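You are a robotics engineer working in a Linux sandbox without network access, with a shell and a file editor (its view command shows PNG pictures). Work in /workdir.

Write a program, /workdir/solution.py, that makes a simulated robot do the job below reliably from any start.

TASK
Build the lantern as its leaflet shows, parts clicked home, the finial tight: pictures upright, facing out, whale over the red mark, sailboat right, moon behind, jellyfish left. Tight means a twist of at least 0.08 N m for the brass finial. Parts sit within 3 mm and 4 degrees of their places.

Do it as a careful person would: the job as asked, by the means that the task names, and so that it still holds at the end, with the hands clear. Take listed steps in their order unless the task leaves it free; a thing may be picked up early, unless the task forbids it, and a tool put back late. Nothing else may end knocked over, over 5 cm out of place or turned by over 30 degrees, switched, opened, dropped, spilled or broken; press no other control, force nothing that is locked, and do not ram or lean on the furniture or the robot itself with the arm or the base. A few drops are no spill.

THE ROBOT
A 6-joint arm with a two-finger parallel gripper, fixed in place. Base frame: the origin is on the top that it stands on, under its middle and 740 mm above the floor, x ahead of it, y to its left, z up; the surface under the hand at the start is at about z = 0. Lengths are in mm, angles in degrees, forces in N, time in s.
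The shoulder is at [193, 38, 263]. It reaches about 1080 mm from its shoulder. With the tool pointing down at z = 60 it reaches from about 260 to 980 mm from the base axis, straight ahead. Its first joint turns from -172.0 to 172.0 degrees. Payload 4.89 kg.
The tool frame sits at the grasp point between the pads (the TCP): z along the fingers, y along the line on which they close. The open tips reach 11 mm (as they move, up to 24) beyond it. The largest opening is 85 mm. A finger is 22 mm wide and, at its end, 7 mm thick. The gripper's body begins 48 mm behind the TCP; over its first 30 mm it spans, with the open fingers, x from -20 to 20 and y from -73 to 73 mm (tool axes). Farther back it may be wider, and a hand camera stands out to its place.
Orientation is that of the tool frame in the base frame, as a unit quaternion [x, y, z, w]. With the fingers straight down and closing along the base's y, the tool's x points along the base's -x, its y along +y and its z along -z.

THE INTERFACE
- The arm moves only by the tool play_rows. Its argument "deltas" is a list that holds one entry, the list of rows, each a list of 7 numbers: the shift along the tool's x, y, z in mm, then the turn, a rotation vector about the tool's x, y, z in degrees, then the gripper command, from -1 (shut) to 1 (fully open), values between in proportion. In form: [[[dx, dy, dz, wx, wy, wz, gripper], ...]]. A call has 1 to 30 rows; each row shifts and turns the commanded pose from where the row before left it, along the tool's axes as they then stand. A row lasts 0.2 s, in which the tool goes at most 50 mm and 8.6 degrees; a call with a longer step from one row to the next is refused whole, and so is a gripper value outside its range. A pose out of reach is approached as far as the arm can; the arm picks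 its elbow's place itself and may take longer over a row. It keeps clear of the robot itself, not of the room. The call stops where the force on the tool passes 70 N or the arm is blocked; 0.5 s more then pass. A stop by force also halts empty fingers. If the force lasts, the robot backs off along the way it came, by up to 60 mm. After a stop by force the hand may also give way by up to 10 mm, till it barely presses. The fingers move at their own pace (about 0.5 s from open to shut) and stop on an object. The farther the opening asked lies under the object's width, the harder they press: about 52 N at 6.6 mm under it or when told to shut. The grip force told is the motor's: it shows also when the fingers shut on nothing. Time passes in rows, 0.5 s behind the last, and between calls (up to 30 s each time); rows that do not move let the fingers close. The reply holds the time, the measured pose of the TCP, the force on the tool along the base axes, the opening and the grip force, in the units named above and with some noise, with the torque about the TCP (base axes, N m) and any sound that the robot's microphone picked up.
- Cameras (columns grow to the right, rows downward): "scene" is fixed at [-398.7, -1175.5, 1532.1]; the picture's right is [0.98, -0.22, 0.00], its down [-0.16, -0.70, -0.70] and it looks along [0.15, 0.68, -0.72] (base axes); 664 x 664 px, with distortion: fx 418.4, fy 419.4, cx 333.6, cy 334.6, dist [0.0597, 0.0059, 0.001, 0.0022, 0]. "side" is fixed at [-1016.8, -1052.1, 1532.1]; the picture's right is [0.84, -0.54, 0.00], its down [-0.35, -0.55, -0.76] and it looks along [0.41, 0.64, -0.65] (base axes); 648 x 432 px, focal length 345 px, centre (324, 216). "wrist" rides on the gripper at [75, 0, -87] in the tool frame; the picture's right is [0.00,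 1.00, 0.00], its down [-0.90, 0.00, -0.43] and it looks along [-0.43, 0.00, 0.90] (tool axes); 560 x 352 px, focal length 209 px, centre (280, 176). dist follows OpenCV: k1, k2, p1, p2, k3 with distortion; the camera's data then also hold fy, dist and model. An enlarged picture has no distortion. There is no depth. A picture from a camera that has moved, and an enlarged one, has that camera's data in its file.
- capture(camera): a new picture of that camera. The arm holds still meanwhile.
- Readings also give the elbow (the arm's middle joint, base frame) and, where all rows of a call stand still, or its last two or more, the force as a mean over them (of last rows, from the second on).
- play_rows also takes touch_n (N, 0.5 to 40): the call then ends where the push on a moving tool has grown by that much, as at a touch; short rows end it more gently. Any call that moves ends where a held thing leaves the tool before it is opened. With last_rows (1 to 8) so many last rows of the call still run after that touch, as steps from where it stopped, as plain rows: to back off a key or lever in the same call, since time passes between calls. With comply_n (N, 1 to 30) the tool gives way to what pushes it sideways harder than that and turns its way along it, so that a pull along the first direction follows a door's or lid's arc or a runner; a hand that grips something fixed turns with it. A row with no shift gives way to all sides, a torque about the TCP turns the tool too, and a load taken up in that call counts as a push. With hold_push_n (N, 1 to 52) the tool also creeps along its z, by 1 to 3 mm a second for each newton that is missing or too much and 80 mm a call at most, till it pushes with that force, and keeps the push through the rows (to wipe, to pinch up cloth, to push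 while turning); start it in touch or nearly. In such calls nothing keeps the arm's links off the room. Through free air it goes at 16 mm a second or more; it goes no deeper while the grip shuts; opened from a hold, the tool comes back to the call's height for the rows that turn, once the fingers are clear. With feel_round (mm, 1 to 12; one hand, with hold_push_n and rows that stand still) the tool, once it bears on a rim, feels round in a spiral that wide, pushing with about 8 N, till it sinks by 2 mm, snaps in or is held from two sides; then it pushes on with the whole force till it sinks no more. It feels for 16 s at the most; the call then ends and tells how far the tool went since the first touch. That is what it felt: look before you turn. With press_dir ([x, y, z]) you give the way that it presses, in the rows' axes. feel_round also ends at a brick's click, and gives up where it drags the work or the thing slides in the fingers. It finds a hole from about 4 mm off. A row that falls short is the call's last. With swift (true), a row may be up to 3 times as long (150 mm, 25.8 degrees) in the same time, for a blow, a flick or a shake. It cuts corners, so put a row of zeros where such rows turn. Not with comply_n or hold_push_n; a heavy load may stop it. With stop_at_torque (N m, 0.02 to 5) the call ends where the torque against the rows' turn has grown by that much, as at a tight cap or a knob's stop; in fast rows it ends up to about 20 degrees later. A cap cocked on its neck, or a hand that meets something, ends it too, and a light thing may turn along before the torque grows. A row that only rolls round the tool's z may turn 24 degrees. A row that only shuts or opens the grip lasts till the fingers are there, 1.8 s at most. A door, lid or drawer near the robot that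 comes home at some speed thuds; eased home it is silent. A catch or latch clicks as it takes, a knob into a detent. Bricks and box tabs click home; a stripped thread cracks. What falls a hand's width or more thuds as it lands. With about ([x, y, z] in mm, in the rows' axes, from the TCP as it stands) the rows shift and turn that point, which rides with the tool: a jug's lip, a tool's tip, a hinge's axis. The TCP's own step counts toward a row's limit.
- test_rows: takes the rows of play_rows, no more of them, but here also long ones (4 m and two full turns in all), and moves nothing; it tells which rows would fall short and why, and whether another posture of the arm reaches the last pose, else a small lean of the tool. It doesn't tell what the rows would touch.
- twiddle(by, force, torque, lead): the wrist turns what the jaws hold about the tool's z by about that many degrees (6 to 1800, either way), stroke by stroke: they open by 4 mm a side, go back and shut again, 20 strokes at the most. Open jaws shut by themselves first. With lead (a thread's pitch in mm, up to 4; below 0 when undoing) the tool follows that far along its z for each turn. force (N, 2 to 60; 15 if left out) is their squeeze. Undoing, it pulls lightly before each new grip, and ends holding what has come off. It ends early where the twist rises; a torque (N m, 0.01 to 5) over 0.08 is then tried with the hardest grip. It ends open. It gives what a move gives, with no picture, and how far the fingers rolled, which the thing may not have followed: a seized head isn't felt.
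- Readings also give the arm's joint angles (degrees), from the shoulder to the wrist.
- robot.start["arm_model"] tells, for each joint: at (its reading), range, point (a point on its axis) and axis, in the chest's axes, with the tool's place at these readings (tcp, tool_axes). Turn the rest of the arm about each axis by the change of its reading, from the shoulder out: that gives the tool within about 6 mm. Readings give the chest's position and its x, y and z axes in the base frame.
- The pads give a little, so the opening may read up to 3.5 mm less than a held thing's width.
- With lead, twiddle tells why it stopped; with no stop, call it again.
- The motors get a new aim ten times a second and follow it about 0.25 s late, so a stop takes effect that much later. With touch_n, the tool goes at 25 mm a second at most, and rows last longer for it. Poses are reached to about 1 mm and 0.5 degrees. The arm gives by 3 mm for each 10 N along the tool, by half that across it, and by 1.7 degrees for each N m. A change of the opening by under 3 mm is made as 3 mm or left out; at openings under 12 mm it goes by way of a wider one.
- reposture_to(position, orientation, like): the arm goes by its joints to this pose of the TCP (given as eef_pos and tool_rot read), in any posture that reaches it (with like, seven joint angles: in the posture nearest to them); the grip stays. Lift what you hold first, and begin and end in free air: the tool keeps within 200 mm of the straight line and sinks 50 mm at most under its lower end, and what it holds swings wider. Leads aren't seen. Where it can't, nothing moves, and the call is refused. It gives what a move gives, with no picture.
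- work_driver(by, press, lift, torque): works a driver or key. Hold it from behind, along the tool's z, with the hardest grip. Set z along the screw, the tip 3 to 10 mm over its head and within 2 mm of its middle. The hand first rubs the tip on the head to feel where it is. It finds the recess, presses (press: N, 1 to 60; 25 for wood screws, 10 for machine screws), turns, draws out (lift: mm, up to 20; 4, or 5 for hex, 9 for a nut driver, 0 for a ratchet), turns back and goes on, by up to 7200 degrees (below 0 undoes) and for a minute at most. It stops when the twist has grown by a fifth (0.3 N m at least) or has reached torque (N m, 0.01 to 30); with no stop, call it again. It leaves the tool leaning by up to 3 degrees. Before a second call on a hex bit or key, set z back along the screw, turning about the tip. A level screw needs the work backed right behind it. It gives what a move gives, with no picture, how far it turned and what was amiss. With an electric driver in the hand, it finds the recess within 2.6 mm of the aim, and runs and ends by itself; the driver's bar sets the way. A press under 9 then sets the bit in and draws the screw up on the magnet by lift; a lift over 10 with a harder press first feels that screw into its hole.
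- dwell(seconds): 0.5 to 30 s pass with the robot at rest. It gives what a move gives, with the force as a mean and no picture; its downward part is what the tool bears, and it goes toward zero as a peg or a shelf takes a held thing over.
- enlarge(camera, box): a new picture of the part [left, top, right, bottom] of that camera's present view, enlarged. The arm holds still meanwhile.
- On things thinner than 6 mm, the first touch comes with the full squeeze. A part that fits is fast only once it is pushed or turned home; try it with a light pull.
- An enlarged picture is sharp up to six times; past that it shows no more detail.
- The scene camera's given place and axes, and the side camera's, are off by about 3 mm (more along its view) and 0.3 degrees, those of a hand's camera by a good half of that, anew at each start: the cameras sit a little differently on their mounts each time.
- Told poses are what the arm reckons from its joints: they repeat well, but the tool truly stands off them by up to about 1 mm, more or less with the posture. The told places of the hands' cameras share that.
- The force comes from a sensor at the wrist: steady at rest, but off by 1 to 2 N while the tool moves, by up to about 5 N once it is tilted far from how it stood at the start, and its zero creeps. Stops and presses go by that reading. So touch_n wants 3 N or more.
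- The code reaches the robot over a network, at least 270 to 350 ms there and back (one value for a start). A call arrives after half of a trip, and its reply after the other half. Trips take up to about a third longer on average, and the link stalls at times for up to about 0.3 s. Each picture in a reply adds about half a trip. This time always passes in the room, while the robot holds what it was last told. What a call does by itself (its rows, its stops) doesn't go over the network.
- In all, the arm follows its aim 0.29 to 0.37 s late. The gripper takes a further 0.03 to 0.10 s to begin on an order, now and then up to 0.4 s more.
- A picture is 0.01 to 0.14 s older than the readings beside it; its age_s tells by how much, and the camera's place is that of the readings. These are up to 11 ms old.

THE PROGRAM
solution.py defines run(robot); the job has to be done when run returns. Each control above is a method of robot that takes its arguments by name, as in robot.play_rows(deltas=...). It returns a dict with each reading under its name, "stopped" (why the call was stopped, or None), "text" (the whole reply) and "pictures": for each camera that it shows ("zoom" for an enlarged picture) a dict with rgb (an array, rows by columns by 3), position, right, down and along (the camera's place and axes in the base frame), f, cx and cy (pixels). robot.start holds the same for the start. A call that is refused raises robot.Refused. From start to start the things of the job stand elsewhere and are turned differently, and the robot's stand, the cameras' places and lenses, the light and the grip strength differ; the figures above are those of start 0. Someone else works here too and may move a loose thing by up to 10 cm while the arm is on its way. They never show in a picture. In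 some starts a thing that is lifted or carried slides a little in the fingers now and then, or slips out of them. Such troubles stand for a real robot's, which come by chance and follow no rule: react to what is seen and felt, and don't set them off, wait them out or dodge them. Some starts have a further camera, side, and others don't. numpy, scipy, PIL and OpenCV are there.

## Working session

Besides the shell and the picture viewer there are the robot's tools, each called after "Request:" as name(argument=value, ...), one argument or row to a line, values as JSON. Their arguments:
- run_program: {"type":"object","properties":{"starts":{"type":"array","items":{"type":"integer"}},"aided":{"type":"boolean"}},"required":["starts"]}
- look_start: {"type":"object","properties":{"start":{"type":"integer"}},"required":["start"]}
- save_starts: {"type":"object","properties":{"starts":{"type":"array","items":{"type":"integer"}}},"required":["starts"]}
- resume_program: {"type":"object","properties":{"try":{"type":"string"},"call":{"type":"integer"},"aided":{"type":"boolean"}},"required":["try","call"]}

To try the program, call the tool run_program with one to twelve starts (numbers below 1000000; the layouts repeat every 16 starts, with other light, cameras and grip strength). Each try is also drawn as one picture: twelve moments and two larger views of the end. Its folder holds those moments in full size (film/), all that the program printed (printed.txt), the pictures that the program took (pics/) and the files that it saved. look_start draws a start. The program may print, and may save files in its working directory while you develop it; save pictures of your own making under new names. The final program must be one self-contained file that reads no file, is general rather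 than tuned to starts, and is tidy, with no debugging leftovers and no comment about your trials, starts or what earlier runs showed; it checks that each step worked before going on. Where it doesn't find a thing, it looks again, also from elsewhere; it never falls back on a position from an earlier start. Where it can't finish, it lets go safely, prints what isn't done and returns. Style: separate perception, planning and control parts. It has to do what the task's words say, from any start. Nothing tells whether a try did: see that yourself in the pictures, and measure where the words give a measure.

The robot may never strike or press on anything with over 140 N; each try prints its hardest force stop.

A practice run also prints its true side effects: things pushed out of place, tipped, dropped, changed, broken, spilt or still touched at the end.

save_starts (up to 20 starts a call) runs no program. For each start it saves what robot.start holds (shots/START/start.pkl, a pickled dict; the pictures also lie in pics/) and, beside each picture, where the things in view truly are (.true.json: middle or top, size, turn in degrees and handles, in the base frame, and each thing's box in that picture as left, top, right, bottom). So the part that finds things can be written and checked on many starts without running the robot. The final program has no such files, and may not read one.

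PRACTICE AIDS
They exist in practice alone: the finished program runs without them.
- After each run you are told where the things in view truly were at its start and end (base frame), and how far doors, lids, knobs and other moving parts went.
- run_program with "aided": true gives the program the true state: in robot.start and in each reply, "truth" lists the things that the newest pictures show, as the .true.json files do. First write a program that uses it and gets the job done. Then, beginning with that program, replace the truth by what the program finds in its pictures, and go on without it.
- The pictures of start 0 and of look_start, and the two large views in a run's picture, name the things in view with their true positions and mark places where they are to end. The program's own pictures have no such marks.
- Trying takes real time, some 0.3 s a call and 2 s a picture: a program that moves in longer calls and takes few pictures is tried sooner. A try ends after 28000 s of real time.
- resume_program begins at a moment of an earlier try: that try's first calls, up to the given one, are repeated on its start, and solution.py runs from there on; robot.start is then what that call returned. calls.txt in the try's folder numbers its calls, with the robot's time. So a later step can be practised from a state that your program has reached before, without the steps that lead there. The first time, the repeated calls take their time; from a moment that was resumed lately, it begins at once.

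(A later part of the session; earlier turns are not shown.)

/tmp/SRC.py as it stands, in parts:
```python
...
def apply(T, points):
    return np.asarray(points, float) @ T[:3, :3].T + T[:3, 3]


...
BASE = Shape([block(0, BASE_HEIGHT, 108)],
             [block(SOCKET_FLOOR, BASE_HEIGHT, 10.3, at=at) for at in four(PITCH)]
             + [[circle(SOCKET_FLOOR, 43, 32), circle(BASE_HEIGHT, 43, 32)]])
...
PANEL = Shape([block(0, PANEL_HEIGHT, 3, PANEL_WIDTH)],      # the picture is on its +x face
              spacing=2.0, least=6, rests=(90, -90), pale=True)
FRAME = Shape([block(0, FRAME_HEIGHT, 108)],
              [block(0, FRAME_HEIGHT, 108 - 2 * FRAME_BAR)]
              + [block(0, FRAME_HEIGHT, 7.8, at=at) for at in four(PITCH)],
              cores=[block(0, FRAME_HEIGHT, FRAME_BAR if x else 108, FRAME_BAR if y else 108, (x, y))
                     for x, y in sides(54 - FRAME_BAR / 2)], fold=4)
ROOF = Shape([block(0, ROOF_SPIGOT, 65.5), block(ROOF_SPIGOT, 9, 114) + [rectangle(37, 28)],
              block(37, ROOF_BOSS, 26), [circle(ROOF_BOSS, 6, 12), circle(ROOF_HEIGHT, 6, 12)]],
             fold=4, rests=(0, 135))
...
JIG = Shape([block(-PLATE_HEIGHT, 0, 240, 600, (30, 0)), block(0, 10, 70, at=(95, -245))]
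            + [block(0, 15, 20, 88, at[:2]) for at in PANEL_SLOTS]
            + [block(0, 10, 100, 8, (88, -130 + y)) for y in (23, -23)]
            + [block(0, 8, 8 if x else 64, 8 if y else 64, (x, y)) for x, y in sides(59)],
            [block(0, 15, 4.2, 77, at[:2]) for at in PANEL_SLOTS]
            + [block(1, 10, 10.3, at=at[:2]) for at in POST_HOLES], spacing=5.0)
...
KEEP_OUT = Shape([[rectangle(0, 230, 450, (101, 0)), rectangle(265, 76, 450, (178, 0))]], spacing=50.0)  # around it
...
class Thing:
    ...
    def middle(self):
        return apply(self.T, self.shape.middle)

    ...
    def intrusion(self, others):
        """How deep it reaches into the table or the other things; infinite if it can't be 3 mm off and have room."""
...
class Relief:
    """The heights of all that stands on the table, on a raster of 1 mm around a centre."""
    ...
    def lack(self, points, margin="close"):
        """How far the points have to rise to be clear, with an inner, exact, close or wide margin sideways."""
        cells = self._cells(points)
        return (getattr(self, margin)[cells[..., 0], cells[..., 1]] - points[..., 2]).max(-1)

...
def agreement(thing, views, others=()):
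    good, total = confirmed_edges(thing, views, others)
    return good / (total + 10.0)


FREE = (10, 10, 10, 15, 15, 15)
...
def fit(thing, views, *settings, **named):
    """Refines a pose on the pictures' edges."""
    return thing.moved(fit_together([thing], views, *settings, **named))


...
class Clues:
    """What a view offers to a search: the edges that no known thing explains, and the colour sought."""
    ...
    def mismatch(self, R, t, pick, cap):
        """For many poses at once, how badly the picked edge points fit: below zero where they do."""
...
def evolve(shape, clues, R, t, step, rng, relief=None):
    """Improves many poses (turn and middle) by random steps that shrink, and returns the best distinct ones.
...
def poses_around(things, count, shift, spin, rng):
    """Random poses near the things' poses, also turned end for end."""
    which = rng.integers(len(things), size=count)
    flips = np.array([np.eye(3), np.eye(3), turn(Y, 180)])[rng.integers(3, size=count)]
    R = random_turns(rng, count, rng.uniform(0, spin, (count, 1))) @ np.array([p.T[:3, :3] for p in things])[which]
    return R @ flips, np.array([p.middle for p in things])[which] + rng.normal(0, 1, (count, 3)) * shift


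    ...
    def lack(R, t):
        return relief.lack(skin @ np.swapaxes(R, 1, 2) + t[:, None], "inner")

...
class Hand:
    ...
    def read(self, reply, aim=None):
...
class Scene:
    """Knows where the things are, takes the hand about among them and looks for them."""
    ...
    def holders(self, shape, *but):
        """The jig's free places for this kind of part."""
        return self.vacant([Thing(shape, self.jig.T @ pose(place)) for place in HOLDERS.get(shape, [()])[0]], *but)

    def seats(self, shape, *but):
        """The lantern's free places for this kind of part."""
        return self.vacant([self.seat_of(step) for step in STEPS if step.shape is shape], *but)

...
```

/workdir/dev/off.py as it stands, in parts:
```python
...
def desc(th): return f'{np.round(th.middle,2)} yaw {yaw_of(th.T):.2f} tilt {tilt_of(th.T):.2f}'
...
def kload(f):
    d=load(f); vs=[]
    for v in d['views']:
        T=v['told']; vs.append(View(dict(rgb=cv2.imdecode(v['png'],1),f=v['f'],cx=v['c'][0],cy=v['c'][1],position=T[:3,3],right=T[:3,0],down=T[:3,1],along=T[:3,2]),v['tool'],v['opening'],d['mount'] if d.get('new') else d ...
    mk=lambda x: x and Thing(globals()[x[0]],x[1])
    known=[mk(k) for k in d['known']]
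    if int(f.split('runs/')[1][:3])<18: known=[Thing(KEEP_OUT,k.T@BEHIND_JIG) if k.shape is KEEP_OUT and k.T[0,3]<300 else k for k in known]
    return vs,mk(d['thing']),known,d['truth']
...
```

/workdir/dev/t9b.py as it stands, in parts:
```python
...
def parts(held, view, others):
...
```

```bash
cd /workdir/dev; sed -n 330,640p src/h_job.py; cat shim.py x_drop.py x_move.py
```

```text
        part = scene.parts.pop(name).moved(pose((hand.pose[:3, 3] - start) * (1, 1, 0)))
        scene.parts[name] = part.at_rest(scene.relief())
        hand.move(stood_off(hand.aim), step=15.0)

    def make_room(self, step, part):
        """Takes away a loose neighbour that keeps the hand from the part. A post that stands is used first instead."""
        scene = self.scene
        loose = [name for name, other in scene.parts.items()
                 if other.shape in PINCHES and name not in scene.built + [step.name]]
        for name in sorted(loose, key=lambda name: np.linalg.norm(scene.parts[name].middle - part.middle))[:5]:
            other = scene.parts[name]
            if other.shape is step.shape is POST and tilt_of(other.T) < 10 < tilt_of(part.T):
                scene.parts[name], scene.parts[step.name] = part, other
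                return
            if Planner(step.shape, scene.relief(step.name, name)).freedom(part.levelled()):
                errand, relief = Step(name, other.shape, "base", None, 0), scene.relief(name)
                found = scene.examine(errand, name, other)
                if not found:
                    return
                scene.parts[name], views = found
                rests = resting_places(other.shape, relief, free_spots(other.shape, relief, scene.jig, other.middle, 30))
                stands = [T for T in rests if tilt_of(T) < 1 and np.linalg.norm(T[:3, 3] - part.middle) > 150]
                stands += [holder.T @ flip for holder in scene.holders(other.shape)
                           for flip in (HALF_TURNS if other.shape is PANEL else [np.eye(4)])]
                transfer = self.choose(Planner(other.shape, relief).transfers(found[0], stands), relief)
                if transfer:
                    note("make room", name, Thing(other.shape, transfer.target))  # DEV
                    self.pick(errand, transfer, views)
                    self.put_by(errand, transfer.release)
                    return
        raise Stuck(f"there is no way to get hold of the {step.name}")

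    def pick(self, step, transfer, views):
        """Looks once more from just above the part, grips it and lifts it a little."""
        hand, scene, name = self.hand, self.scene, step.name
        self.transfer, self.moving, known = transfer, step, scene.known(name)
        scene.travel(stood_off(transfer.pick), transfer.opening)
        view = hand.look(around([transfer.part], 8))
        part = fit(transfer.part, views + [view], (0.7, 0.7, 0.3, 0.1, 0.1, 0.3), 1.2, known)
        part = fit(part, [view], (0.3, 0.3, 0.05, 0.02, 0.02, 0.05), 1.2, known)
        note("pick", name, agreement(part, [view], known), part, "tool", transfer.pick, transfer.opening)  # DEV
        keep("pick " + name, [view], part, known)  # DEV
        good, total = confirmed_edges(part, [view], known)
        if good < 0.6 * FAIR * (total - 20):
            raise Trouble(f"the {name} is no longer where it was")
        goal = part.T @ transfer.grip
        hand.settle(stood_off(goal, 35))
        short = hand.feel(hand.pose[:3, 2] * (inverse(hand.pose) @ goal)[2, 3], 8, 5.0)
        if short < 2.5:
            hand.grip(transfer.width - 3 if transfer.width == PANEL_WIDTH else 0)
        if short >= 2.5 or not -2.7 < hand.opening - transfer.width < 2.5:
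            hand.grip(transfer.opening)
            hand.move(stood_off(hand.aim))
            raise Trouble(f"the fingers did not get hold of the {name}")
        planned, seen = Thing(part.shape, inverse(transfer.grip)), part.moved(inverse(hand.pose))
        hand.width, hand.load = transfer.width, planned.moved(pose((seen.middle - planned.middle) * (1, 0, 1)))
        del scene.parts[name]
        hand.move(shifted(hand.aim, 20 * (part.T[:3, 2] if tilt_of(part.T) < 20 else Z)), step=10.0)

    def take_aim(self, support):
        """Looks at the held part, which may have slid, and at the support under it."""
        hand, scene, transfer = self.hand, self.scene, self.transfer
        view = hand.look(around([hand.load.moved(hand.pose)], 10))
        downs = [-Z, hand.pose[:3, :3] @ transfer.pick[:3, :3].T @ -Z]
        downs = downs[:1 + (angle_between(*downs) > 10)]
        held = measure_held(hand.load.moved(hand.pose), view, scene.known(), downs)
        note("hold", agreement(held, [view], scene.known()), held, held.moved(inverse(hand.pose)).T[:3, 3], "prior", hand.load.T[:3, 3], rotvec(held.moved(inverse(hand.pose)).T[:3, :3] @ hand.load.T[:3, :3].T))  # DEV
        keep("hold", [view], held, scene.known())  # DEV
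        hand.load = held.moved(inverse(hand.pose))
        if support:
            wider = hand.look(around([held, Thing(held.shape, transfer.target)], 45))
            transfer.target = scene.refit(support, [view, wider], 0.7, [held]) @ transfer.target

    def height(self):
        """How far the held part is above its target."""
        return float((self.hand.pose @ self.hand.load.T - self.transfer.target)[2, 3])

    def sink(self, entry, enough, zero):
        """Feels the held part down, slowly at the mouth of its place. Returns whether it got low enough."""
        hand = self.hand
        for _ in range(6):
            if self.height() > entry - 12:
                hand.feel(-(self.height() - max(entry - 14, -5)) * Z, 4, 0.8)
            else:
                hand.feel(-(self.height() + 5) * Z, 6, 3.0)
            reached = self.height()
            note("sink", reached, hand.stopped[:20])  # DEV
            if hand.stopped and reached > enough:
                hand.press(-Z, 4 if hand.load.shape is PANEL and reached > entry - 14 else 10, zero, steps=4)
                if self.height() > max(reached - 1.2, enough):
                    return False
            elif reached < enough:
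                return True
        return False

    def lower(self, support, entry, enough):
        """Lowers the held part until it is less than enough above its target, trying about if it catches.

        Returns the force that the sensor reads with the part hanging free.
        """
        def tool_at(height, offset=(0, 0)):
            target = self.transfer.target
            return shifted(target, height * Z + target[:3, :2] @ offset) @ inverse(hand.load.T)

        hand = self.hand
        self.scene.travel(tool_at(entry + 14))
        for offset in OFFSETS if entry else OFFSETS[:1]:
            self.take_aim(support)
            hand.settle(tool_at(entry + 3, offset), hand.load.T[:3, 3])
            zero = hand.force
            note("lower", offset, apply(hand.pose, hand.load.T[:3, 3]) - self.transfer.target[:3, 3])  # DEV
            if self.sink(entry, enough, zero) or self.height() < entry - 30:
                return zero
            hand.move(shifted(hand.aim, (entry + 10 - self.height()) * Z), step=8.0)
        raise Trouble("the part would not go in")

    def release(self, name, opening, fall=0.0):
        hand = self.hand
        self.scene.parts[name] = hand.load.moved(shifted(hand.pose, -fall * Z))
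        hand.let_go(opening)
        hand.move(stood_off(hand.aim), step=15.0)

    def put_in(self, step):
        """Sets the held part into the lantern and pushes it home. A panel held by its edges slides the last way."""
        hand, clicks = self.hand, self.hand.clicks
        rise = Thing(step.shape, self.transfer.target).middle[2] - self.scene.seat_of(step).middle[2]
        zero = self.lower(step.support, step.entry - rise, step.entry - 2 if step.shape is FINIAL else 3.5)
        if step.clicks and hand.clicks == clicks:
            hand.press(-Z, 56, zero)
        elif self.height() > 1 and rise < 1 and step.shape is not FINIAL:
            hand.press(-Z, 10, zero, steps=4)
        note("put", step.name, self.height(), hand.clicks - clicks)  # DEV
        if step.clicks and hand.clicks > clicks:
            self.fastened.add(step.name)
        self.release(step.name, self.transfer.release, rise + self.height() if rise > 1 else 0.0)

    def put_by(self, step, opening):
        """Sets the held part into a holder of the jig, or down on a free spot."""
        target = Thing(step.shape, self.transfer.target)
        in_holder = any(holder.error(target)[0] < 4 for holder in self.scene.holders(step.shape))
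        self.lower("jig" if in_holder else None, HOLDERS[step.shape][1] if in_holder else 0, 5.0)
        self.release(step.name, opening)

    def show(self, step):
        """Holds a panel that lay face down up to the scene camera. Returns whether it is the right way up."""
        hand, scene, transfer = self.hand, self.scene, self.transfer
        place = scene.parts["base"].middle + 230 * Z
        target = shifted(transfer.target, place - apply(transfer.target, PANEL.middle))
        facing = swing(target[:3, 0], (hand.room.eye - place) * (1, 1, 0))
        for aside in (0, 20, -20, 40, -40):
            goal = turned(target, turn(Z, aside) @ facing, place) @ inverse(hand.load.T)
            if np.isfinite(strain(goal)) and hand.can_reach(scene.way_to(goal)):
                scene.travel(goal)
                held = hand.load.moved(hand.pose)
                flip = upright_picture(held, hand.look_from_room(held.middle), step.name.split()[0])
                if flip is not None:
                    scene.read.add(step.name)
                    transfer.turn_part(flip)
                    hand.load = Thing(PANEL, hand.load.T @ flip)
                    return tilt_of(transfer.target) < 90
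        return True

    def carry(self, step, transfer, views):
        """Carries out a transfer."""
        scene = self.scene
        note("carry", step.name, Thing(step.shape, transfer.target), "tool", transfer.place)  # DEV
        self.pick(step, transfer, views)
        standing = tilt_of(transfer.target) % 150 < 31
        if step.shape is PANEL and step.name not in scene.read and standing and not self.show(step):
            self.set_aside(step)
        elif scene.over_lantern(Thing(step.shape, transfer.target)):
            self.put_in(step)
        else:
            self.put_by(step, transfer.release)

    def press_home(self, step, part):
        """Presses on a part's top with the finger tips; on the roof, to both sides of its stud."""
        hand = self.hand
        opening, height = (11, ROOF_BOSS) if step.shape is ROOF else (0, step.shape.corners[:, 2].max())
        top = apply(part.T, (0, 0, height))
        goal = pose(top + tip_depth(opening) * Z, pointing_down(easy_yaw(top, yaw_of(part.T), 90)))
        self.scene.travel(stood_off(goal, 20), opening)
        hand.settle(stood_off(goal, 14))
        zero = hand.force
        hand.feel(-18 * Z, 5, 2.0)
        if hand.press(-Z, 62, zero):
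            self.fastened.add(step.name)
        hand.move(stood_off(goal, 30))

    def screw_on(self, step, finial):
        """Turns the finial, which sits on its stud, until two tries in a row find it tight."""
        hand, lowest = self.hand, self.scene.seat_of(step).T[2, 3]
        foot, tight = finial.T[:3, 3].copy(), 0

        def gripping(R):
            return pose(foot + (4 + tip_depth(22)) * Z, R)

        goal = gripping(pointing_down(easy_yaw(foot, yaw_of(self.scene.jig.T), 360)))
        self.scene.travel(stood_off(goal, 25), 36)
        for _ in range(10):
            hand.settle(goal)
            rolled = hand.twiddle(600, TIGHT, THREAD_PITCH)
            note("twiddle", rolled, hand.stopped)  # DEV
            tight = tight + 1 if "torque asked" in hand.stopped else 0
            if tight > 1 and rolled < 20 or hand.opening < 10:
                break
            foot[2] = max(lowest, foot[2] - THREAD_PITCH * rolled / 360)
            goal = gripping(swing(hand.pose[:3, 2], -Z) @ hand.pose[:3, :3])
        if tight > 1:
            self.fastened.add(step.name)
        hand.grip(40)
        hand.move(stood_off(hand.aim), step=15.0)

    def set_aside(self, step):
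        """Puts a held part back where it was taken, or else down on a free spot."""
        hand, scene, transfer = self.hand, self.scene, self.transfer
        hand.move(shifted(hand.aim, 15 * Z), step=8.0)
        if not scene.over_lantern(transfer.part):
            transfer.target = transfer.part.T
            try:
                return self.put_by(step, transfer.opening)
            except Trouble:
                if hand.load is None:
                    raise
        held = hand.load.moved(hand.pose)
        for spot in free_spots(step.shape, scene.relief(), scene.jig, held.middle, 1):
            below = held.middle[2] - apply(held.T, held.shape.corners)[:, 2].min()
            scene.travel(shifted(hand.pose, spot + (below + 25) * Z - held.middle))
        hand.feel(-40 * Z, 5, 3.0)
        return self.release(step.name, transfer.opening)

    def advance(self, step, pressed):
        """Looks at a part and does what it needs next. Returns whether it is in its place for good."""
        scene = self.scene
        part, views = scene.locate(step)
        seat = scene.seat_of(step)
        distance, angle = part.error(seat)
        aside = np.linalg.norm((part.middle - seat.middle)[:2])
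        note("STEP", step.name, "error", distance, angle)  # DEV
        needs_fastening = step.clicks or step.shape is FINIAL
        settled = step.name in self.fastened or not needs_fastening or len(pressed) > 1
        if distance < 2.4 and angle < 3.2 and settled:
            scene.parts[step.name] = seat if step.shape is POST else part
            return True
        if needs_fastening and aside < 3 and distance < step.entry - 2 and angle < 7 and len(pressed) < 3:
            pressed.append(distance)
            (self.screw_on if step.shape is FINIAL else self.press_home)(step, part)
            return False
        self.fastened.discard(step.name)
        pressed.clear()
        plan = self.plan(step, part)
        if plan is None:
            self.make_room(step, part)
        elif isinstance(plan, Drag):
            note("drag", step.name, plan.tool, plan.shift)  # DEV
            self.drag(step.name, plan)
        else:
            self.carry(step, plan, views)
        return False

    def install(self, step):
        """Works on one part until a look shows it in its place, fastened."""
        hand, scene, pressed = self.hand, self.scene, []
        self.failed, self.visited = [], []
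        for _ in range(24):
            self.transfer = None
            try:
                try:
                    if self.advance(step, pressed):
                        scene.built.append(step.name)
                        return
                except Trouble as trouble:
                    note("TROUBLE", step.name, type(trouble).__name__ if isinstance(trouble, Dropped) else trouble)  # DEV
                    if self.transfer:
                        self.failed.append(self.transfer.pick)
                    if hand.load is not None:
                        self.set_aside(self.moving)
                    if isinstance(trouble, Dropped):
                        raise
            except Dropped as drop:
                note("DROPPED", step.name, drop.args[0])  # DEV
                print(f"The {self.moving.name} left the fingers; looking for it.")
                scene.read.discard(self.moving.name)
                scene.lost_at[self.moving.name] = drop.args[0].middle
                hand.play(line(hand.aim, shifted(hand.aim, 70 * Z), 20.0))
        raise Stuck(f"the {step.name} could not be put in its place")

    def withdraw(self):
        """Lets go of anything still held, as low as can be, and takes the hand up and clear."""
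        hand = self.hand
        if hand.load is not None:
            hand.load = None
            hand.feel(-(hand.pose[2, 3] - 20) * Z, 5, 5.0)
            hand.grip(min(85, hand.opening + 15))
        hand.play(line(hand.aim, shifted(hand.aim, max(0.0, 340 - hand.aim[2, 3]) * Z), 25.0))
        hand.grip(85)


def run(robot):
    builder = Builder(robot)
    try:
        builder.scene.survey()
        for step in STEPS:
            builder.install(step)
        print("The lantern is built.")
    except (Trouble, Stuck, robot.Refused) as trouble:
        print(f"Stopped: {trouble}.")
        print("Not done: " + ", ".join(step.name for step in STEPS if step.name not in builder.scene.built))
    builder.withdraw()


# ---- development shim (not part of the final program)
import pickle as _pickle, time as _time
_LOG = None; _HAND = None; _N = [0]; _TRUTH = {}
def _fmt(x):
    if isinstance(x, Thing): return f'[{x.middle[0]:.1f} {x.middle[1]:.1f} {x.middle[2]:.1f} y{yaw_of(x.T):.1f} t{tilt_of(x.T):.1f}]'
    if isinstance(x, np.ndarray) and x.shape == (4, 4): return f'<{x[0,3]:.1f} {x[1,3]:.1f} {x[2,3]:.1f} lean{lean_of(x):.0f} roll{roll_of(x):.0f}>'
    if isinstance(x, np.ndarray): return '(' + ' '.join(f'{v:.2f}' for v in x.ravel()) + ')'
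    if isinstance(x, (float, np.floating)): return f'{x:.2f}'
    return str(x)
def note(*a):
    global _LOG
    if _LOG is None: _LOG = open('log.txt', 'w')
    print(*[_fmt(x) for x in a], file=_LOG, flush=True)
def note_reply(hand, r):
    global _HAND
    _HAND = hand
    skip = ('clock', 'eef_pos', 'tool_rot', 'ft_force', 'torque:', 'opening', 'gripper_force', 'joint', 'elbow', 'chest', 'truth', 'mean force', 'stopped in row')
    extra = [l[:150] for l in r['text'].split('\n') if l and not l.startswith(skip) and not r.get('pictures')]
    _TRUTH['now'] = r.get('truth') or _TRUTH.get('now') or []
    note('      .', r['clock'], hand.pose, hand.pose[:3, 3] - hand.aim[:3, 3], 'F', r['ft_force'], 'T', r['torque'], 'o', r['opening'], (r['stopped'] or '')[:60], 'PIC' if r.get('pictures') else '', *extra)
def note_picture(hand, r, pic):
    note('      .  pic', told_place(pic)[:3, 3] - apply(hand.pose, hand.told_mount[:3, 3]))
    _TRUTH['now'] = r.get('truth') or _TRUTH.get('now') or []
def _near(thing):
    ts = [t for t in _TRUTH.get('now', []) if 'jig' not in t['name'] and 'leaflet' not in t['name']]
    key = {PUCK: 'puck', POST: 'post', PANEL: 'panel', FRAME: 'frame', ROOF: 'roof', FINIAL: 'finial', BASE: 'base'}.get(thing.shape, '?')
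    ts = [t for t in ts if key in t['name']]
    return min(ts, key=lambda t: np.linalg.norm(thing.middle - t['centre'])) if ts else None
_NAMES = {v: k for k, v in list(globals().items()) if isinstance(v, Shape)}
def keep(tag, views, thing=None, known=()):
    _N[0] += 1
    t = thing and _near(thing)
    if t: note('   truth', t['name'], t['centre'], t['yaw'], t['tilt'], '#', _N[0])
    data = dict(views=[dict(png=cv2.imencode('.png', v.rgb)[1], f=v.focal, c=v.centre, told=v.told, tool=v.tool, opening=v.opening) for v in views],
                mount=_HAND.mount, new=True, thing=thing and (_NAMES[thing.shape], thing.T), known=[(_NAMES[k.shape], k.T) for k in known], truth=_TRUTH.get('now'))
    with open(f'k{_N[0]:03d}_{tag.replace(" ", "_")}.pkl', 'wb') as f: _pickle.dump(data, f)
def dev_truth(hand, pat):
    r = hand.robot.capture(camera='scene')
    for t in r.get('truth', []):
        if pat in t['name']: note('   truth', t['name'], t['centre'], t['yaw'], t['tilt'], t['foot_top_z'])
# development only: lets parts fall at a random moment of their carry
_DROP = dict(rng=None, todo={}, left=None)
_CHANCE = {PUCK: 0.4, POST: 0.2, PANEL: 0.35, FRAME: 0.7, ROOF: 0.7, FINIAL: 0.9}
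_pick0, _play0, _lower0 = Builder.pick, Hand.play, Builder.lower
def _pick(self, step, transfer, views):
    d = _DROP; name = step.name
    if d['rng'] is None:
        d['rng'] = np.random.default_rng(int(self.hand.lens.rgb.sum()) + SEED)
    _pick0(self, step, transfer, views)
    if name not in d['todo'] and self.scene.over_lantern(Thing(transfer.part.shape, transfer.target)):
        d['todo'][name] = d['rng'].random() < _CHANCE[transfer.part.shape]
        if d['todo'][name]: d['left'] = d['rng'].uniform(0.1, 0.85)
def _play(self, poses, **options):
    d = _DROP
    if d['left'] is None or self.load is None or len(poses) < 6:
        return _play0(self, poses, **options)
    n = max(1, int(d['left'] * (len(poses) - 3))); d['left'] = None
    if n > 26: _play0(self, poses[:n - 20]); poses = poses[n - 20:]; n = 20
    part = poses[:n + 3]; rows = self.rows(part)
    for r in rows[n:]: r[6] = float(np.clip((self.width + 16) / 42.5 - 1, -1, 1))
    place, self.load = self.load, None
    self.order = min(85, self.width + 16)
    note('INJECTED DROP at', part[n])
    self.read(self.robot.play_rows(deltas=[rows]), part[-1])
    raise Dropped(place.moved(self.pose))
Builder.pick, Hand.play = _pick, _play
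SEED = 0
# development only: the loose parts are believed to be elsewhere, as if someone had moved them
_survey0 = Scene.survey
def _survey(self):
    _survey0(self)
    rng = np.random.default_rng(int(self.hand.lens.rgb.sum()) + 5)
    for name in ('roof', 'finial', 'LED puck'):
        if name in self.parts and rng.random() < 0.6:
            a, r = rng.uniform(0, 6.28), rng.uniform(15, 100)
            part = self.parts[name]
            self.parts[name] = Thing(part.shape, shifted(turned(part.T, turn(Z, rng.uniform(-30, 30)), part.middle), (r * np.cos(a), r * np.sin(a), 0)))
            note('INJECTED MOVE', name, part, self.parts[name])
Scene.survey = _survey
```

View /tmp/m.png

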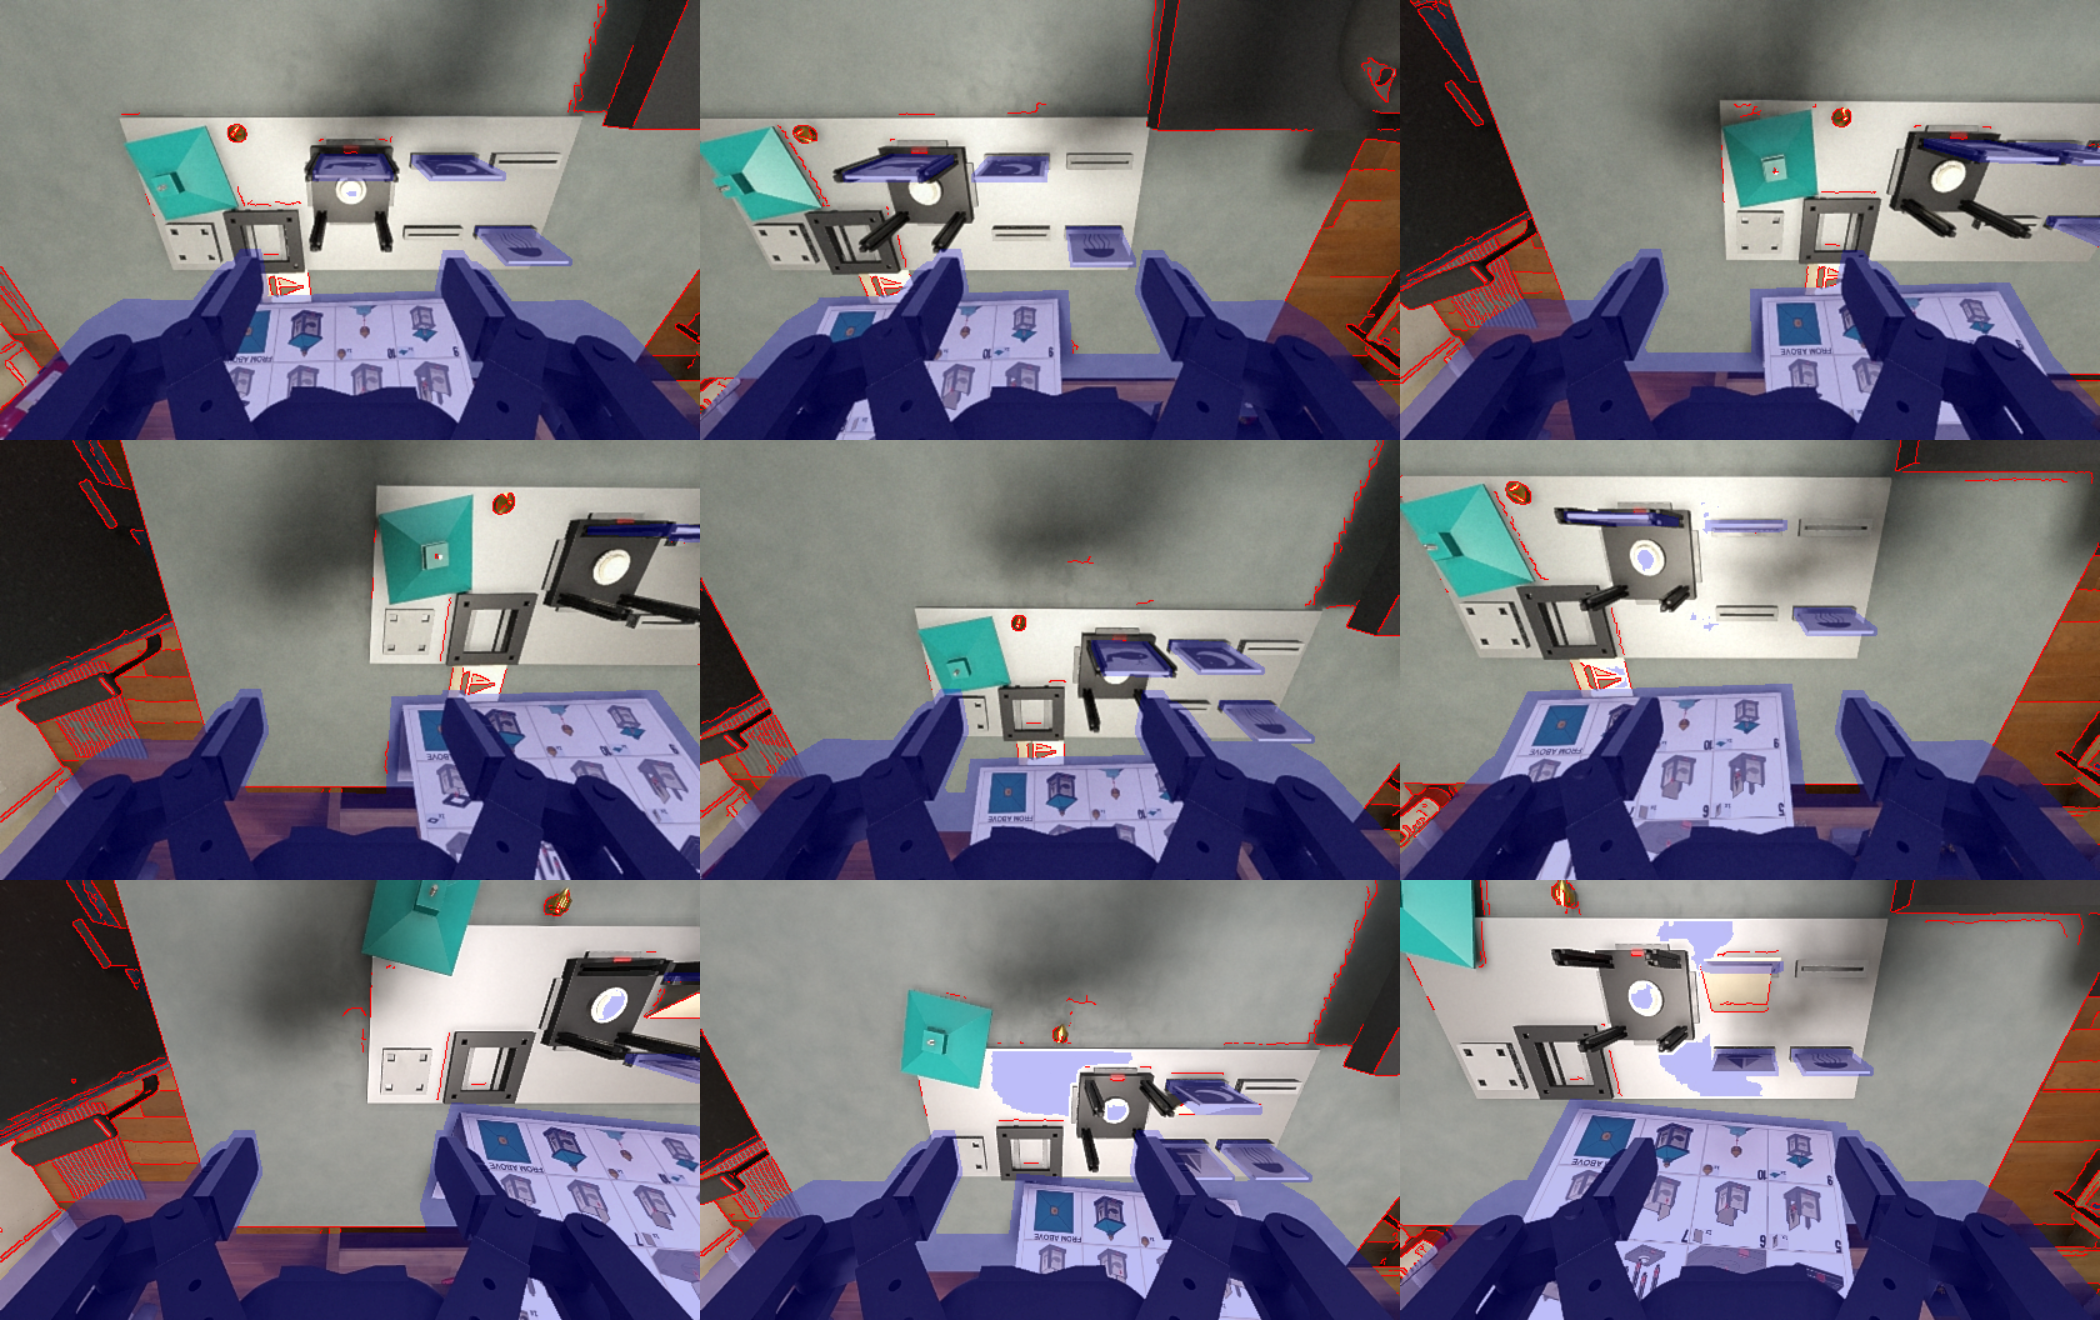

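```bash
cd /workdir/dev; cat t28.py t29.py t30.py off.py ev.sh
```

```text
exec(open('/workdir/dev/off.py').read())
ims=[]
for f in sys.argv[1:]:
    vs,part,known,tr=kload('../runs/'+f)
    for v in vs[:3]:
        c=Clues(v,PANEL,known); im=v.rgb[...,::-1].copy(); im[c.blind]=im[c.blind]//4*3+np.array([60,0,0],np.uint8); im[c.marks]=(0,0,255); ims.append(cv2.resize(im,None,fx=1.25,fy=1.25))
sheet(ims,3)
# where does the table search lose the part?
exec(open('/workdir/dev/off.py').read())
def true_pose(shape,t,vs,known):
    rng=np.random.default_rng(0); R=Rotation.random(200000,random_state=1).as_matrix()
    R=R[np.abs(np.degrees(np.arccos(R[:,2,2]))-t['tilt'])<2]
    ext=np.ptp(shape.corners@np.swapaxes(R,1,2),axis=1)[:,2]; R=R[np.abs(ext-np.ptp(t['foot_top_z']))<4][:600]
    c=[Thing(shape,pose(t['centre']-r@shape.middle,r)) for r in R]
    cl=[Clues(v,shape,[]) for v in vs]; m=sum(k.mismatch(R,np.tile(t['centre'],(len(R),1)),slice(None),6.) for k in cl)
    c=[fit(c[i],vs,(1,1,1,5,5,5),3.,known) for i in np.argsort(m)[:8]]
    return max(c,key=lambda p:agreement(p,vs,known))
if __name__=='__main__':
  for f in sys.argv[1:]:
    vs,part,known,tr=kload('../runs/'+f); nm=f.split('search_')[1][:-4].replace('_',' ')
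    t=[t for t in tr if t['name']==nm]
    if not t: print(f,'not in view'); continue
    t=t[0]; p=true_pose(PANEL,t,vs,known); jig=[k for k in known if k.shape is JIG][0]
    relief = Relief([k for k in known if k.shape is not KEEP_OUT], jig.middle)
    cl=[Clues(v,PANEL,known) for v in vs]; mm=lambda p,cap:round(float(sum(c.mismatch(p.T[None,:3,:3],p.middle[None],slice(None),cap)[0] for c in cl)),2)
    print(f,t['centre'],t['tilt'],desc(p),'agree',round(agreement(p,vs,known),2),confirmed_edges(p,vs,known),'mm',mm(p,12),mm(p,4),'intr',round(p.intrusion(known),1),'lack',round(relief.lack(apply(p.T,PANEL.skin),'inner'),1))
    for s,q in search_table(PANEL,vs,known,jig)[:2]: print('    ',round(s,2),desc(q),confirmed_edges(q,vs,known),mm(q,12),mm(q,4))
# table search regression on saved searches: t30.py part k n runs...
exec(open('/workdir/dev/off.py').read())
K,N=int(sys.argv[2]),int(sys.argv[3]); ok=n=0; t0=time.time()
SH={'LED':PUCK,'post':POST,'panel':PANEL,'frame':FRAME,'roof':ROOF,'finial':FINIAL}; KEY={'LED':'puck'}
for f in sorted(sum([glob.glob(f'../runs/{p}/k*_search_*{sys.argv[1]}*.pkl') for p in sys.argv[4:]],[]))[K::N]:
    vs,part,known,tr=kload(f); nm=f.split('search_')[1][:-4]; key=[k for k in SH if k in nm][0]; shape=SH[key]
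    ts=[t for t in tr or [] if KEY.get(key,key) in t['name'] and 'jig' not in t['name'] and all(k.shape is not shape or np.linalg.norm(k.middle-t['centre'])>8 for k in known)]
    if not ts: continue
    jig=[k for k in known if k.shape is JIG][0]
    sc=Scene(None); sc.parts={str(i):k for i,k in enumerate(known)}; sc.parts['jig']=jig
    for m,sh in (('base',BASE),('top frame',FRAME),('roof',ROOF)):
        for k in known:
            if k.shape is sh: sc.parts[m]=k
    try: likely=sc.holders(shape)+sc.seats(shape)
    except KeyError: likely=[]
    res=search_table(shape,vs,known,jig,likely); tried=[]
    for s,p in res:
        if s>0.3 and all(p.error(o)[0]>15 for _,o in tried): tried.append((s,p))
    hit=[i for i,(s,p) in enumerate(tried) if min(np.linalg.norm(p.middle-t['centre']) for t in ts)<10]
    n+=1; ok+=hit[:1]==[0]
    if hit[:1]!=[0]: print(f[8:-4],ts[0]['centre'],ts[0]['tilt'],'rank',hit[:1],'seen in',sum(v.inside(v.project(np.array(ts[0]['centre']))) for v in vs),[(round(float(s),2),p.middle.round().tolist()) for s,p in tried[:2]],flush=True)
print(ok,'of',n,f'{(time.time()-t0)/max(n,1):.1f}s each')
import glob,pickle,sys,time
src=''.join(open(f).read() for f in sorted(glob.glob('/workdir/dev/src/[a-z]_*.py')))
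exec(compile(src,'SRC','exec'))
open('/tmp/SRC.py','w').write(src)
def load(f): return pickle.load(open(f,'rb'))
def oldview(f,mount=np.eye(4),opening=85):
    p=load(f); T=pose(p['eef'],Rotation.from_quat(p['rot']).as_matrix()); v=View(p,T,opening,mount@inverse(T)@told_place(p)); v.truth=p.get('truth'); return v
def draw(view,things,others=(),sc=2,gamma=.8,crop=None):
    im=cv2.resize((255*(view.rgb[...,::-1]/255.)**gamma).astype(np.uint8),None,fx=sc,fy=sc,interpolation=cv2.INTER_CUBIC)
    for th in things:
        pts,_,off,w=match_edges(th,view,.5,[o for o in others if o is not th])
        for q,o,ww in zip(view.project(pts),off,w):
            ok=ww>0 and abs(o)<max(1,.45*view.scale(th.middle))
            cv2.circle(im,(int(q[0]*sc*8-4),int(q[1]*sc*8-4)),8,(0,255,0) if ok else (0,0,255),-1,cv2.LINE_AA,3)
    if crop:
        u,v=view.project(things[0].middle)*sc; u=int(np.clip(u-crop/2,0,im.shape[1]-crop)); v=int(np.clip(v-crop/2,0,im.shape[0]-crop)); im=im[v:v+crop,u:u+crop]
    return im
def sheet(ims,cols,out='/tmp/m.png'):
    h=max(i.shape[0] for i in ims); w=max(i.shape[1] for i in ims); M=np.zeros(((len(ims)+cols-1)//cols*h,cols*w,3),np.uint8)
    for k,i in enumerate(ims): M[k//cols*h:k//cols*h+i.shape[0],k%cols*w:k%cols*w+i.shape[1]]=i
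    cv2.imwrite(out,M)
def desc(th): return f'{np.round(th.middle,2)} yaw {yaw_of(th.T):.2f} tilt {tilt_of(th.T):.2f}'
def note(*a): pass
def kload(f):
    d=load(f); vs=[]
    for v in d['views']:
        T=v['told']; vs.append(View(dict(rgb=cv2.imdecode(v['png'],1),f=v['f'],cx=v['c'][0],cy=v['c'][1],position=T[:3,3],right=T[:3,0],down=T[:3,1],along=T[:3,2]),v['tool'],v['opening'],d['mount'] if d.get('new') else d['mount']@inverse(v['tool'])@T))
    mk=lambda x: x and Thing(globals()[x[0]],x[1])
    known=[mk(k) for k in d['known']]
    if int(f.split('runs/')[1][:3])<18: known=[Thing(KEEP_OUT,k.T@BEHIND_JIG) if k.shape is KEEP_OUT and k.T[0,3]<300 else k for k in known]
    return vs,mk(d['thing']),known,d['truth']
def nominal():
    T=upright([235,-490,9]); P={'base':Thing(BASE,T),'top frame':Thing(FRAME,T@pose(FRAME_REST))}
    for k,h in enumerate(POST_HOLES): P[f'post {k+1}']=Thing(POST,T@pose(h))
    for n,h in zip(('whale','jellyfish','moon','sailboat'),PANEL_SLOTS): P[n+' panel']=Thing(PANEL,T@upright(h,180))
    return Thing(JIG,T),P
def tdesc(x): return f'<{x[0,3]:.1f} {x[1,3]:.1f} {x[2,3]:.1f} lean{lean_of(x):.0f} roll{roll_of(x):.0f} cam{x[2,0]:+.1f}>'
import json
def layout_truth(s):
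    out={}
    for f in sorted(glob.glob(f'/workdir/shots/{s%16}/pics/*.true.json')):
        for t in json.load(open(f))['things']: out.setdefault(t['name'],t)
    return out
#!/bin/bash
# ev.sh run-prefix : the eventful lines of the logs
for d in /workdir/runs/$1*; do echo "== $(basename $d): $(tail -2 $d/printed.txt | tr '\n' ' ' | cut -c1-150)"; grep -v '^      \.' $d/log.txt | awk '/^carry/{c[$2" "($3~/^\[/?"":$3)]++} /INJECTED DROP/{inj++} /^DROPPED/{dr++} /^TROUBLE/&&!/Dropped/{print "   "substr($0,1,140)} /^drag|^make room/{print "   "substr($0,1,100)} /^search/{s++} /^examine/{v=($3~/^[0-9]\.[0-9]/)?$3:$4; if(v<0.55) print "   "substr($0,1,130)} END{o=""; for(k in c) if(c[k]>1) o=o" "k":"c[k]; print "   drops",dr+0,"injected",inj+0,"searches",s+0,"| carries"o}'; done
```

```bash
cd /workdir/dev; (python3 t30.py '' 0 2 '01[4-9]*' '02*' > /tmp/t30_0.txt 2>&1 &) ; python3 t30.py '' 1 2 '01[4-9]*' '02*' > /tmp/t30_1.txt 2>&1; sleep 20; cat /tmp/t30_0.txt /tmp/t30_1.txt
```

```text
018_start15/k004_search_LED_puck [225.0, -618.0, 21.0] 0 rank [] seen in 0 []
022_start106/k009_search_LED_puck [223.0, -591.0, 21.0] 0 rank [] seen in 0 [(0.59, [332.0, -560.0, 46.0])]
022_start109/k045_search_sailboat_panel [424.0, -607.0, 2.0] 90 rank [] seen in 0 [(0.42, [308.0, -640.0, 29.0])]
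022_start109/k080_search_sailboat_panel [424.0, -607.0, 2.0] 90 rank [] seen in 1 [(0.78, [441.0, -610.0, 40.0]), (0.51, [409.0, -619.0, 39.0])]
022_start109/k098_search_sailboat_panel [424.0, -607.0, 2.0] 90 rank [] seen in 0 []
022_start109/k104_search_sailboat_panel [424.0, -607.0, 2.0] 90 rank [] seen in 3 [(0.6, [154.0, -154.0, 60.0]), (0.51, [451.0, -584.0, 42.0])]
022_start111/k048_search_whale_panel [224.0, -372.0, 45.0] 143 rank [] seen in 2 [(0.7, [106.0, -117.0, 29.0]), (0.57, [150.0, -86.0, 58.0])]
022_start112/k056_search_whale_panel [196.0, -398.0, 70.0] 2 rank [] seen in 0 [(0.36, [307.0, -608.0, 29.0])]
022_start112/k069_search_whale_panel [196.0, -398.0, 70.0] 2 rank [] seen in 0 [(0.52, [297.0, -633.0, 29.0]), (0.4, [251.0, -612.0, 49.0])]
39 of 48 9.4s each
014_start1/k027_search_whale_panel [200.0, -254.0, 53.0] 0 rank [] seen in 3 [(0.38, [148.0, -176.0, 51.0]), (0.43, [111.0, -211.0, 44.0])]
018_start15/k005_search_LED_puck [225.0, -618.0, 21.0] 0 rank [] seen in 0 [(0.48, [142.0, -166.0, 19.0])]
022_start106/k004_search_LED_puck [223.0, -591.0, 21.0] 0 rank [] seen in 0 []
022_start106/k010_search_LED_puck [223.0, -591.0, 21.0] 0 rank [] seen in 0 [(0.49, [163.0, -498.0, 29.0]), (0.3, [166.0, -448.0, 35.0])]
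022_start109/k039_search_sailboat_panel [424.0, -607.0, 2.0] 90 rank [] seen in 0 [(0.66, [102.0, -655.0, 31.0])]
022_start109/k077_search_sailboat_panel [424.0, -607.0, 2.0] 90 rank [] seen in 0 []
022_start109/k093_search_sailboat_panel [424.0, -607.0, 2.0] 90 rank [] seen in 0 [(0.81, [335.0, -644.0, 59.0]), (0.33, [386.0, -651.0, 31.0])]
022_start109/k101_search_sailboat_panel [424.0, -607.0, 2.0] 90 rank [] seen in 0 [(0.7, [357.0, -678.0, 68.0]), (0.51, [404.0, -689.0, 45.0])]
022_start109/k106_search_sailboat_panel [424.0, -607.0, 2.0] 90 rank [] seen in 3 [(0.72, [106.0, -116.0, 28.0]), (0.54, [-4.0, -235.0, 31.0])]
022_start112/k063_search_whale_panel [196.0, -398.0, 70.0] 2 rank [] seen in 0 [(0.49, [179.0, -477.0, 81.0]), (0.35, [308.0, -608.0, 29.0])]
37 of 47 9.2s each
```

```bash
cd /workdir/dev; python3 t29.py 014_start1/k027_search_whale_panel.pkl; python3 t28.py 014_start1/k027_search_whale_panel.pkl; grep -v '^      \.' ../runs/014_start1/log.txt | grep -n -B8 -A4 'search whale' | cut -c1-200 | head -40
```

```text
014_start1/k027_search_whale_panel.pkl [200.0, -254.0, 53.0] 0 [ 200.82 -254.17   53.2 ] yaw -179.55 tilt 0.50 agree 0.82 (np.int64(463), np.float32(557.0)) mm -0.89 -0.35 intr 0.5 lack 15.0
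     0.38 [ 147.81 -175.77   51.28] yaw 89.22 tilt 169.50 (np.int64(256), np.float32(659.0)) -0.52 -0.19
     0.43 [ 111.27 -211.26   43.99] yaw 90.38 tilt 8.47 (np.int64(233), np.float32(530.0)) -0.53 -0.15
93-   truth whale panel [200.0, -255.0, 53.0] -90.00 0 # 25
94-read 0.90 whale
95-STEP whale panel error 235.17 0.08
96-pick whale panel 0.90 [200.2 -254.7 53.3 y-179.9 t0.0] tool <200.1 -254.7 98.3 lean0 roll1> 21
97-   truth whale panel [200.0, -255.0, 53.0] -90.00 0 # 26
98-TROUBLE whale panel <<run_path>.Thing object at 0x7f020cf7e4b0>
99-DROPPED whale panel [199.9 -254.2 156.2 y-179.6 t0.4]
100-   truth whale panel [200.0, -254.0, 53.0] -90.00 0 # 27
101:search whale panel 0.68 [202.6 -254.1 53.3 y10.8 t177.2] 0.67 [202.6 -254.1 53.3 y10.4 t177.2] 0.54 [202.3 -254.1 59.1 y0.4 t3.0]
102-examine whale panel 0.90 [200.4 -254.4 53.2 y0.4 t0.0] guess [202.6 -254.1 53.3 y10.8 t177.2]
103-   truth whale panel [200.0, -254.0, 53.0] -90.00 0 # 28
104-read 0.90 whale
105-STEP whale panel error 235.50 0.19
```

```bash
cd /workdir/dev; cat > /tmp/a.py <<'E'
exec(open('/workdir/dev/off.py').read())
vs,part,known,tr=kload('../runs/014_start1/k027_search_whale_panel.pkl')
shape=PANEL
jig=[k for k in known if k.shape is JIG][0]
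sc=Scene(None); sc.parts={str(i):k for i,k in enumerate(known)}; sc.parts['jig']=jig
for m,sh in (('base',BASE),('top frame',FRAME),('roof',ROOF)):
    for k in known:
        if k.shape is sh: sc.parts[m]=k
try:
    likely=sc.holders(shape)+sc.seats(shape)
except KeyError as e: print('keyerror',e)
print([desc(l) for l in likely])
rng=np.random.default_rng(3); clues=[Clues(v,shape,known) for v in vs]
mm=lambda p,cap:round(float(sum(c.mismatch(p.T[None,:3,:3],p.middle[None],slice(None),cap)[0] for c in clues)),2)
relief = Relief([k for k in known if k.shape is not KEEP_OUT], jig.middle)
for p in evolve(shape, clues, *poses_around(likely, 6000, (6, 6, 4), 20, rng), 5.0, rng):
    q=fit(p,vs,FREE,3.,known)
    print(desc(p),mm(p,5),'->',desc(q),mm(q,5),agreement(q,vs,known),q.intrusion(known),relief.lack(apply(q.T,q.shape.skin)))
E
python3 /tmp/a.py
```

```text
['[ 200.22 -254.65   53.04] yaw 0.12 tilt 0.00', '[ 193.48 -489.09   71.03] yaw -179.82 tilt 0.00', '[ 234.61 -529.96   71.03] yaw -89.82 tilt 0.00', '[ 275.48 -488.83   71.03] yaw 0.18 tilt 0.00', '[ 234.35 -447.96   71.03] yaw 90.18 tilt 0.00']
[ 202.99 -253.52   53.61] yaw 27.07 tilt 176.13 -0.61 -> [ 202.6  -254.09   53.31] yaw 11.73 tilt 177.16 -0.44 0.6716697936210131 inf 14.934669703077176
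[ 202.95 -253.53   54.55] yaw 0.65 tilt 4.21 -0.62 -> [ 202.6  -254.11   53.3 ] yaw 0.41 tilt 2.83 -0.43 0.6716981132075471 inf 14.928280451785676
[ 202.93 -253.45   55.01] yaw 0.48 tilt 4.37 -0.6 -> [ 202.6  -254.11   53.31] yaw 0.41 tilt 2.83 -0.43 0.6716981132075471 inf 14.926747134906114
[ 202.68 -253.98   58.28] yaw 54.31 tilt 175.87 -0.57 -> [ 202.63 -254.21   53.28] yaw 3.92 tilt 177.15 -0.43 0.6791744840525328 inf 14.837644556847977
[ 203.19 -255.18   52.89] yaw -70.05 tilt 175.34 -0.54 -> [ 202.59 -254.22   53.31] yaw 4.79 tilt 177.18 -0.43 0.6810506566604128 inf 14.817892318530795
[ 202.46 -255.03   58.08] yaw 47.54 tilt 175.93 -0.54 -> [ 202.6  -254.11   53.33] yaw 10.88 tilt 177.15 -0.44 0.6754221388367729 inf 14.903307094599981
```

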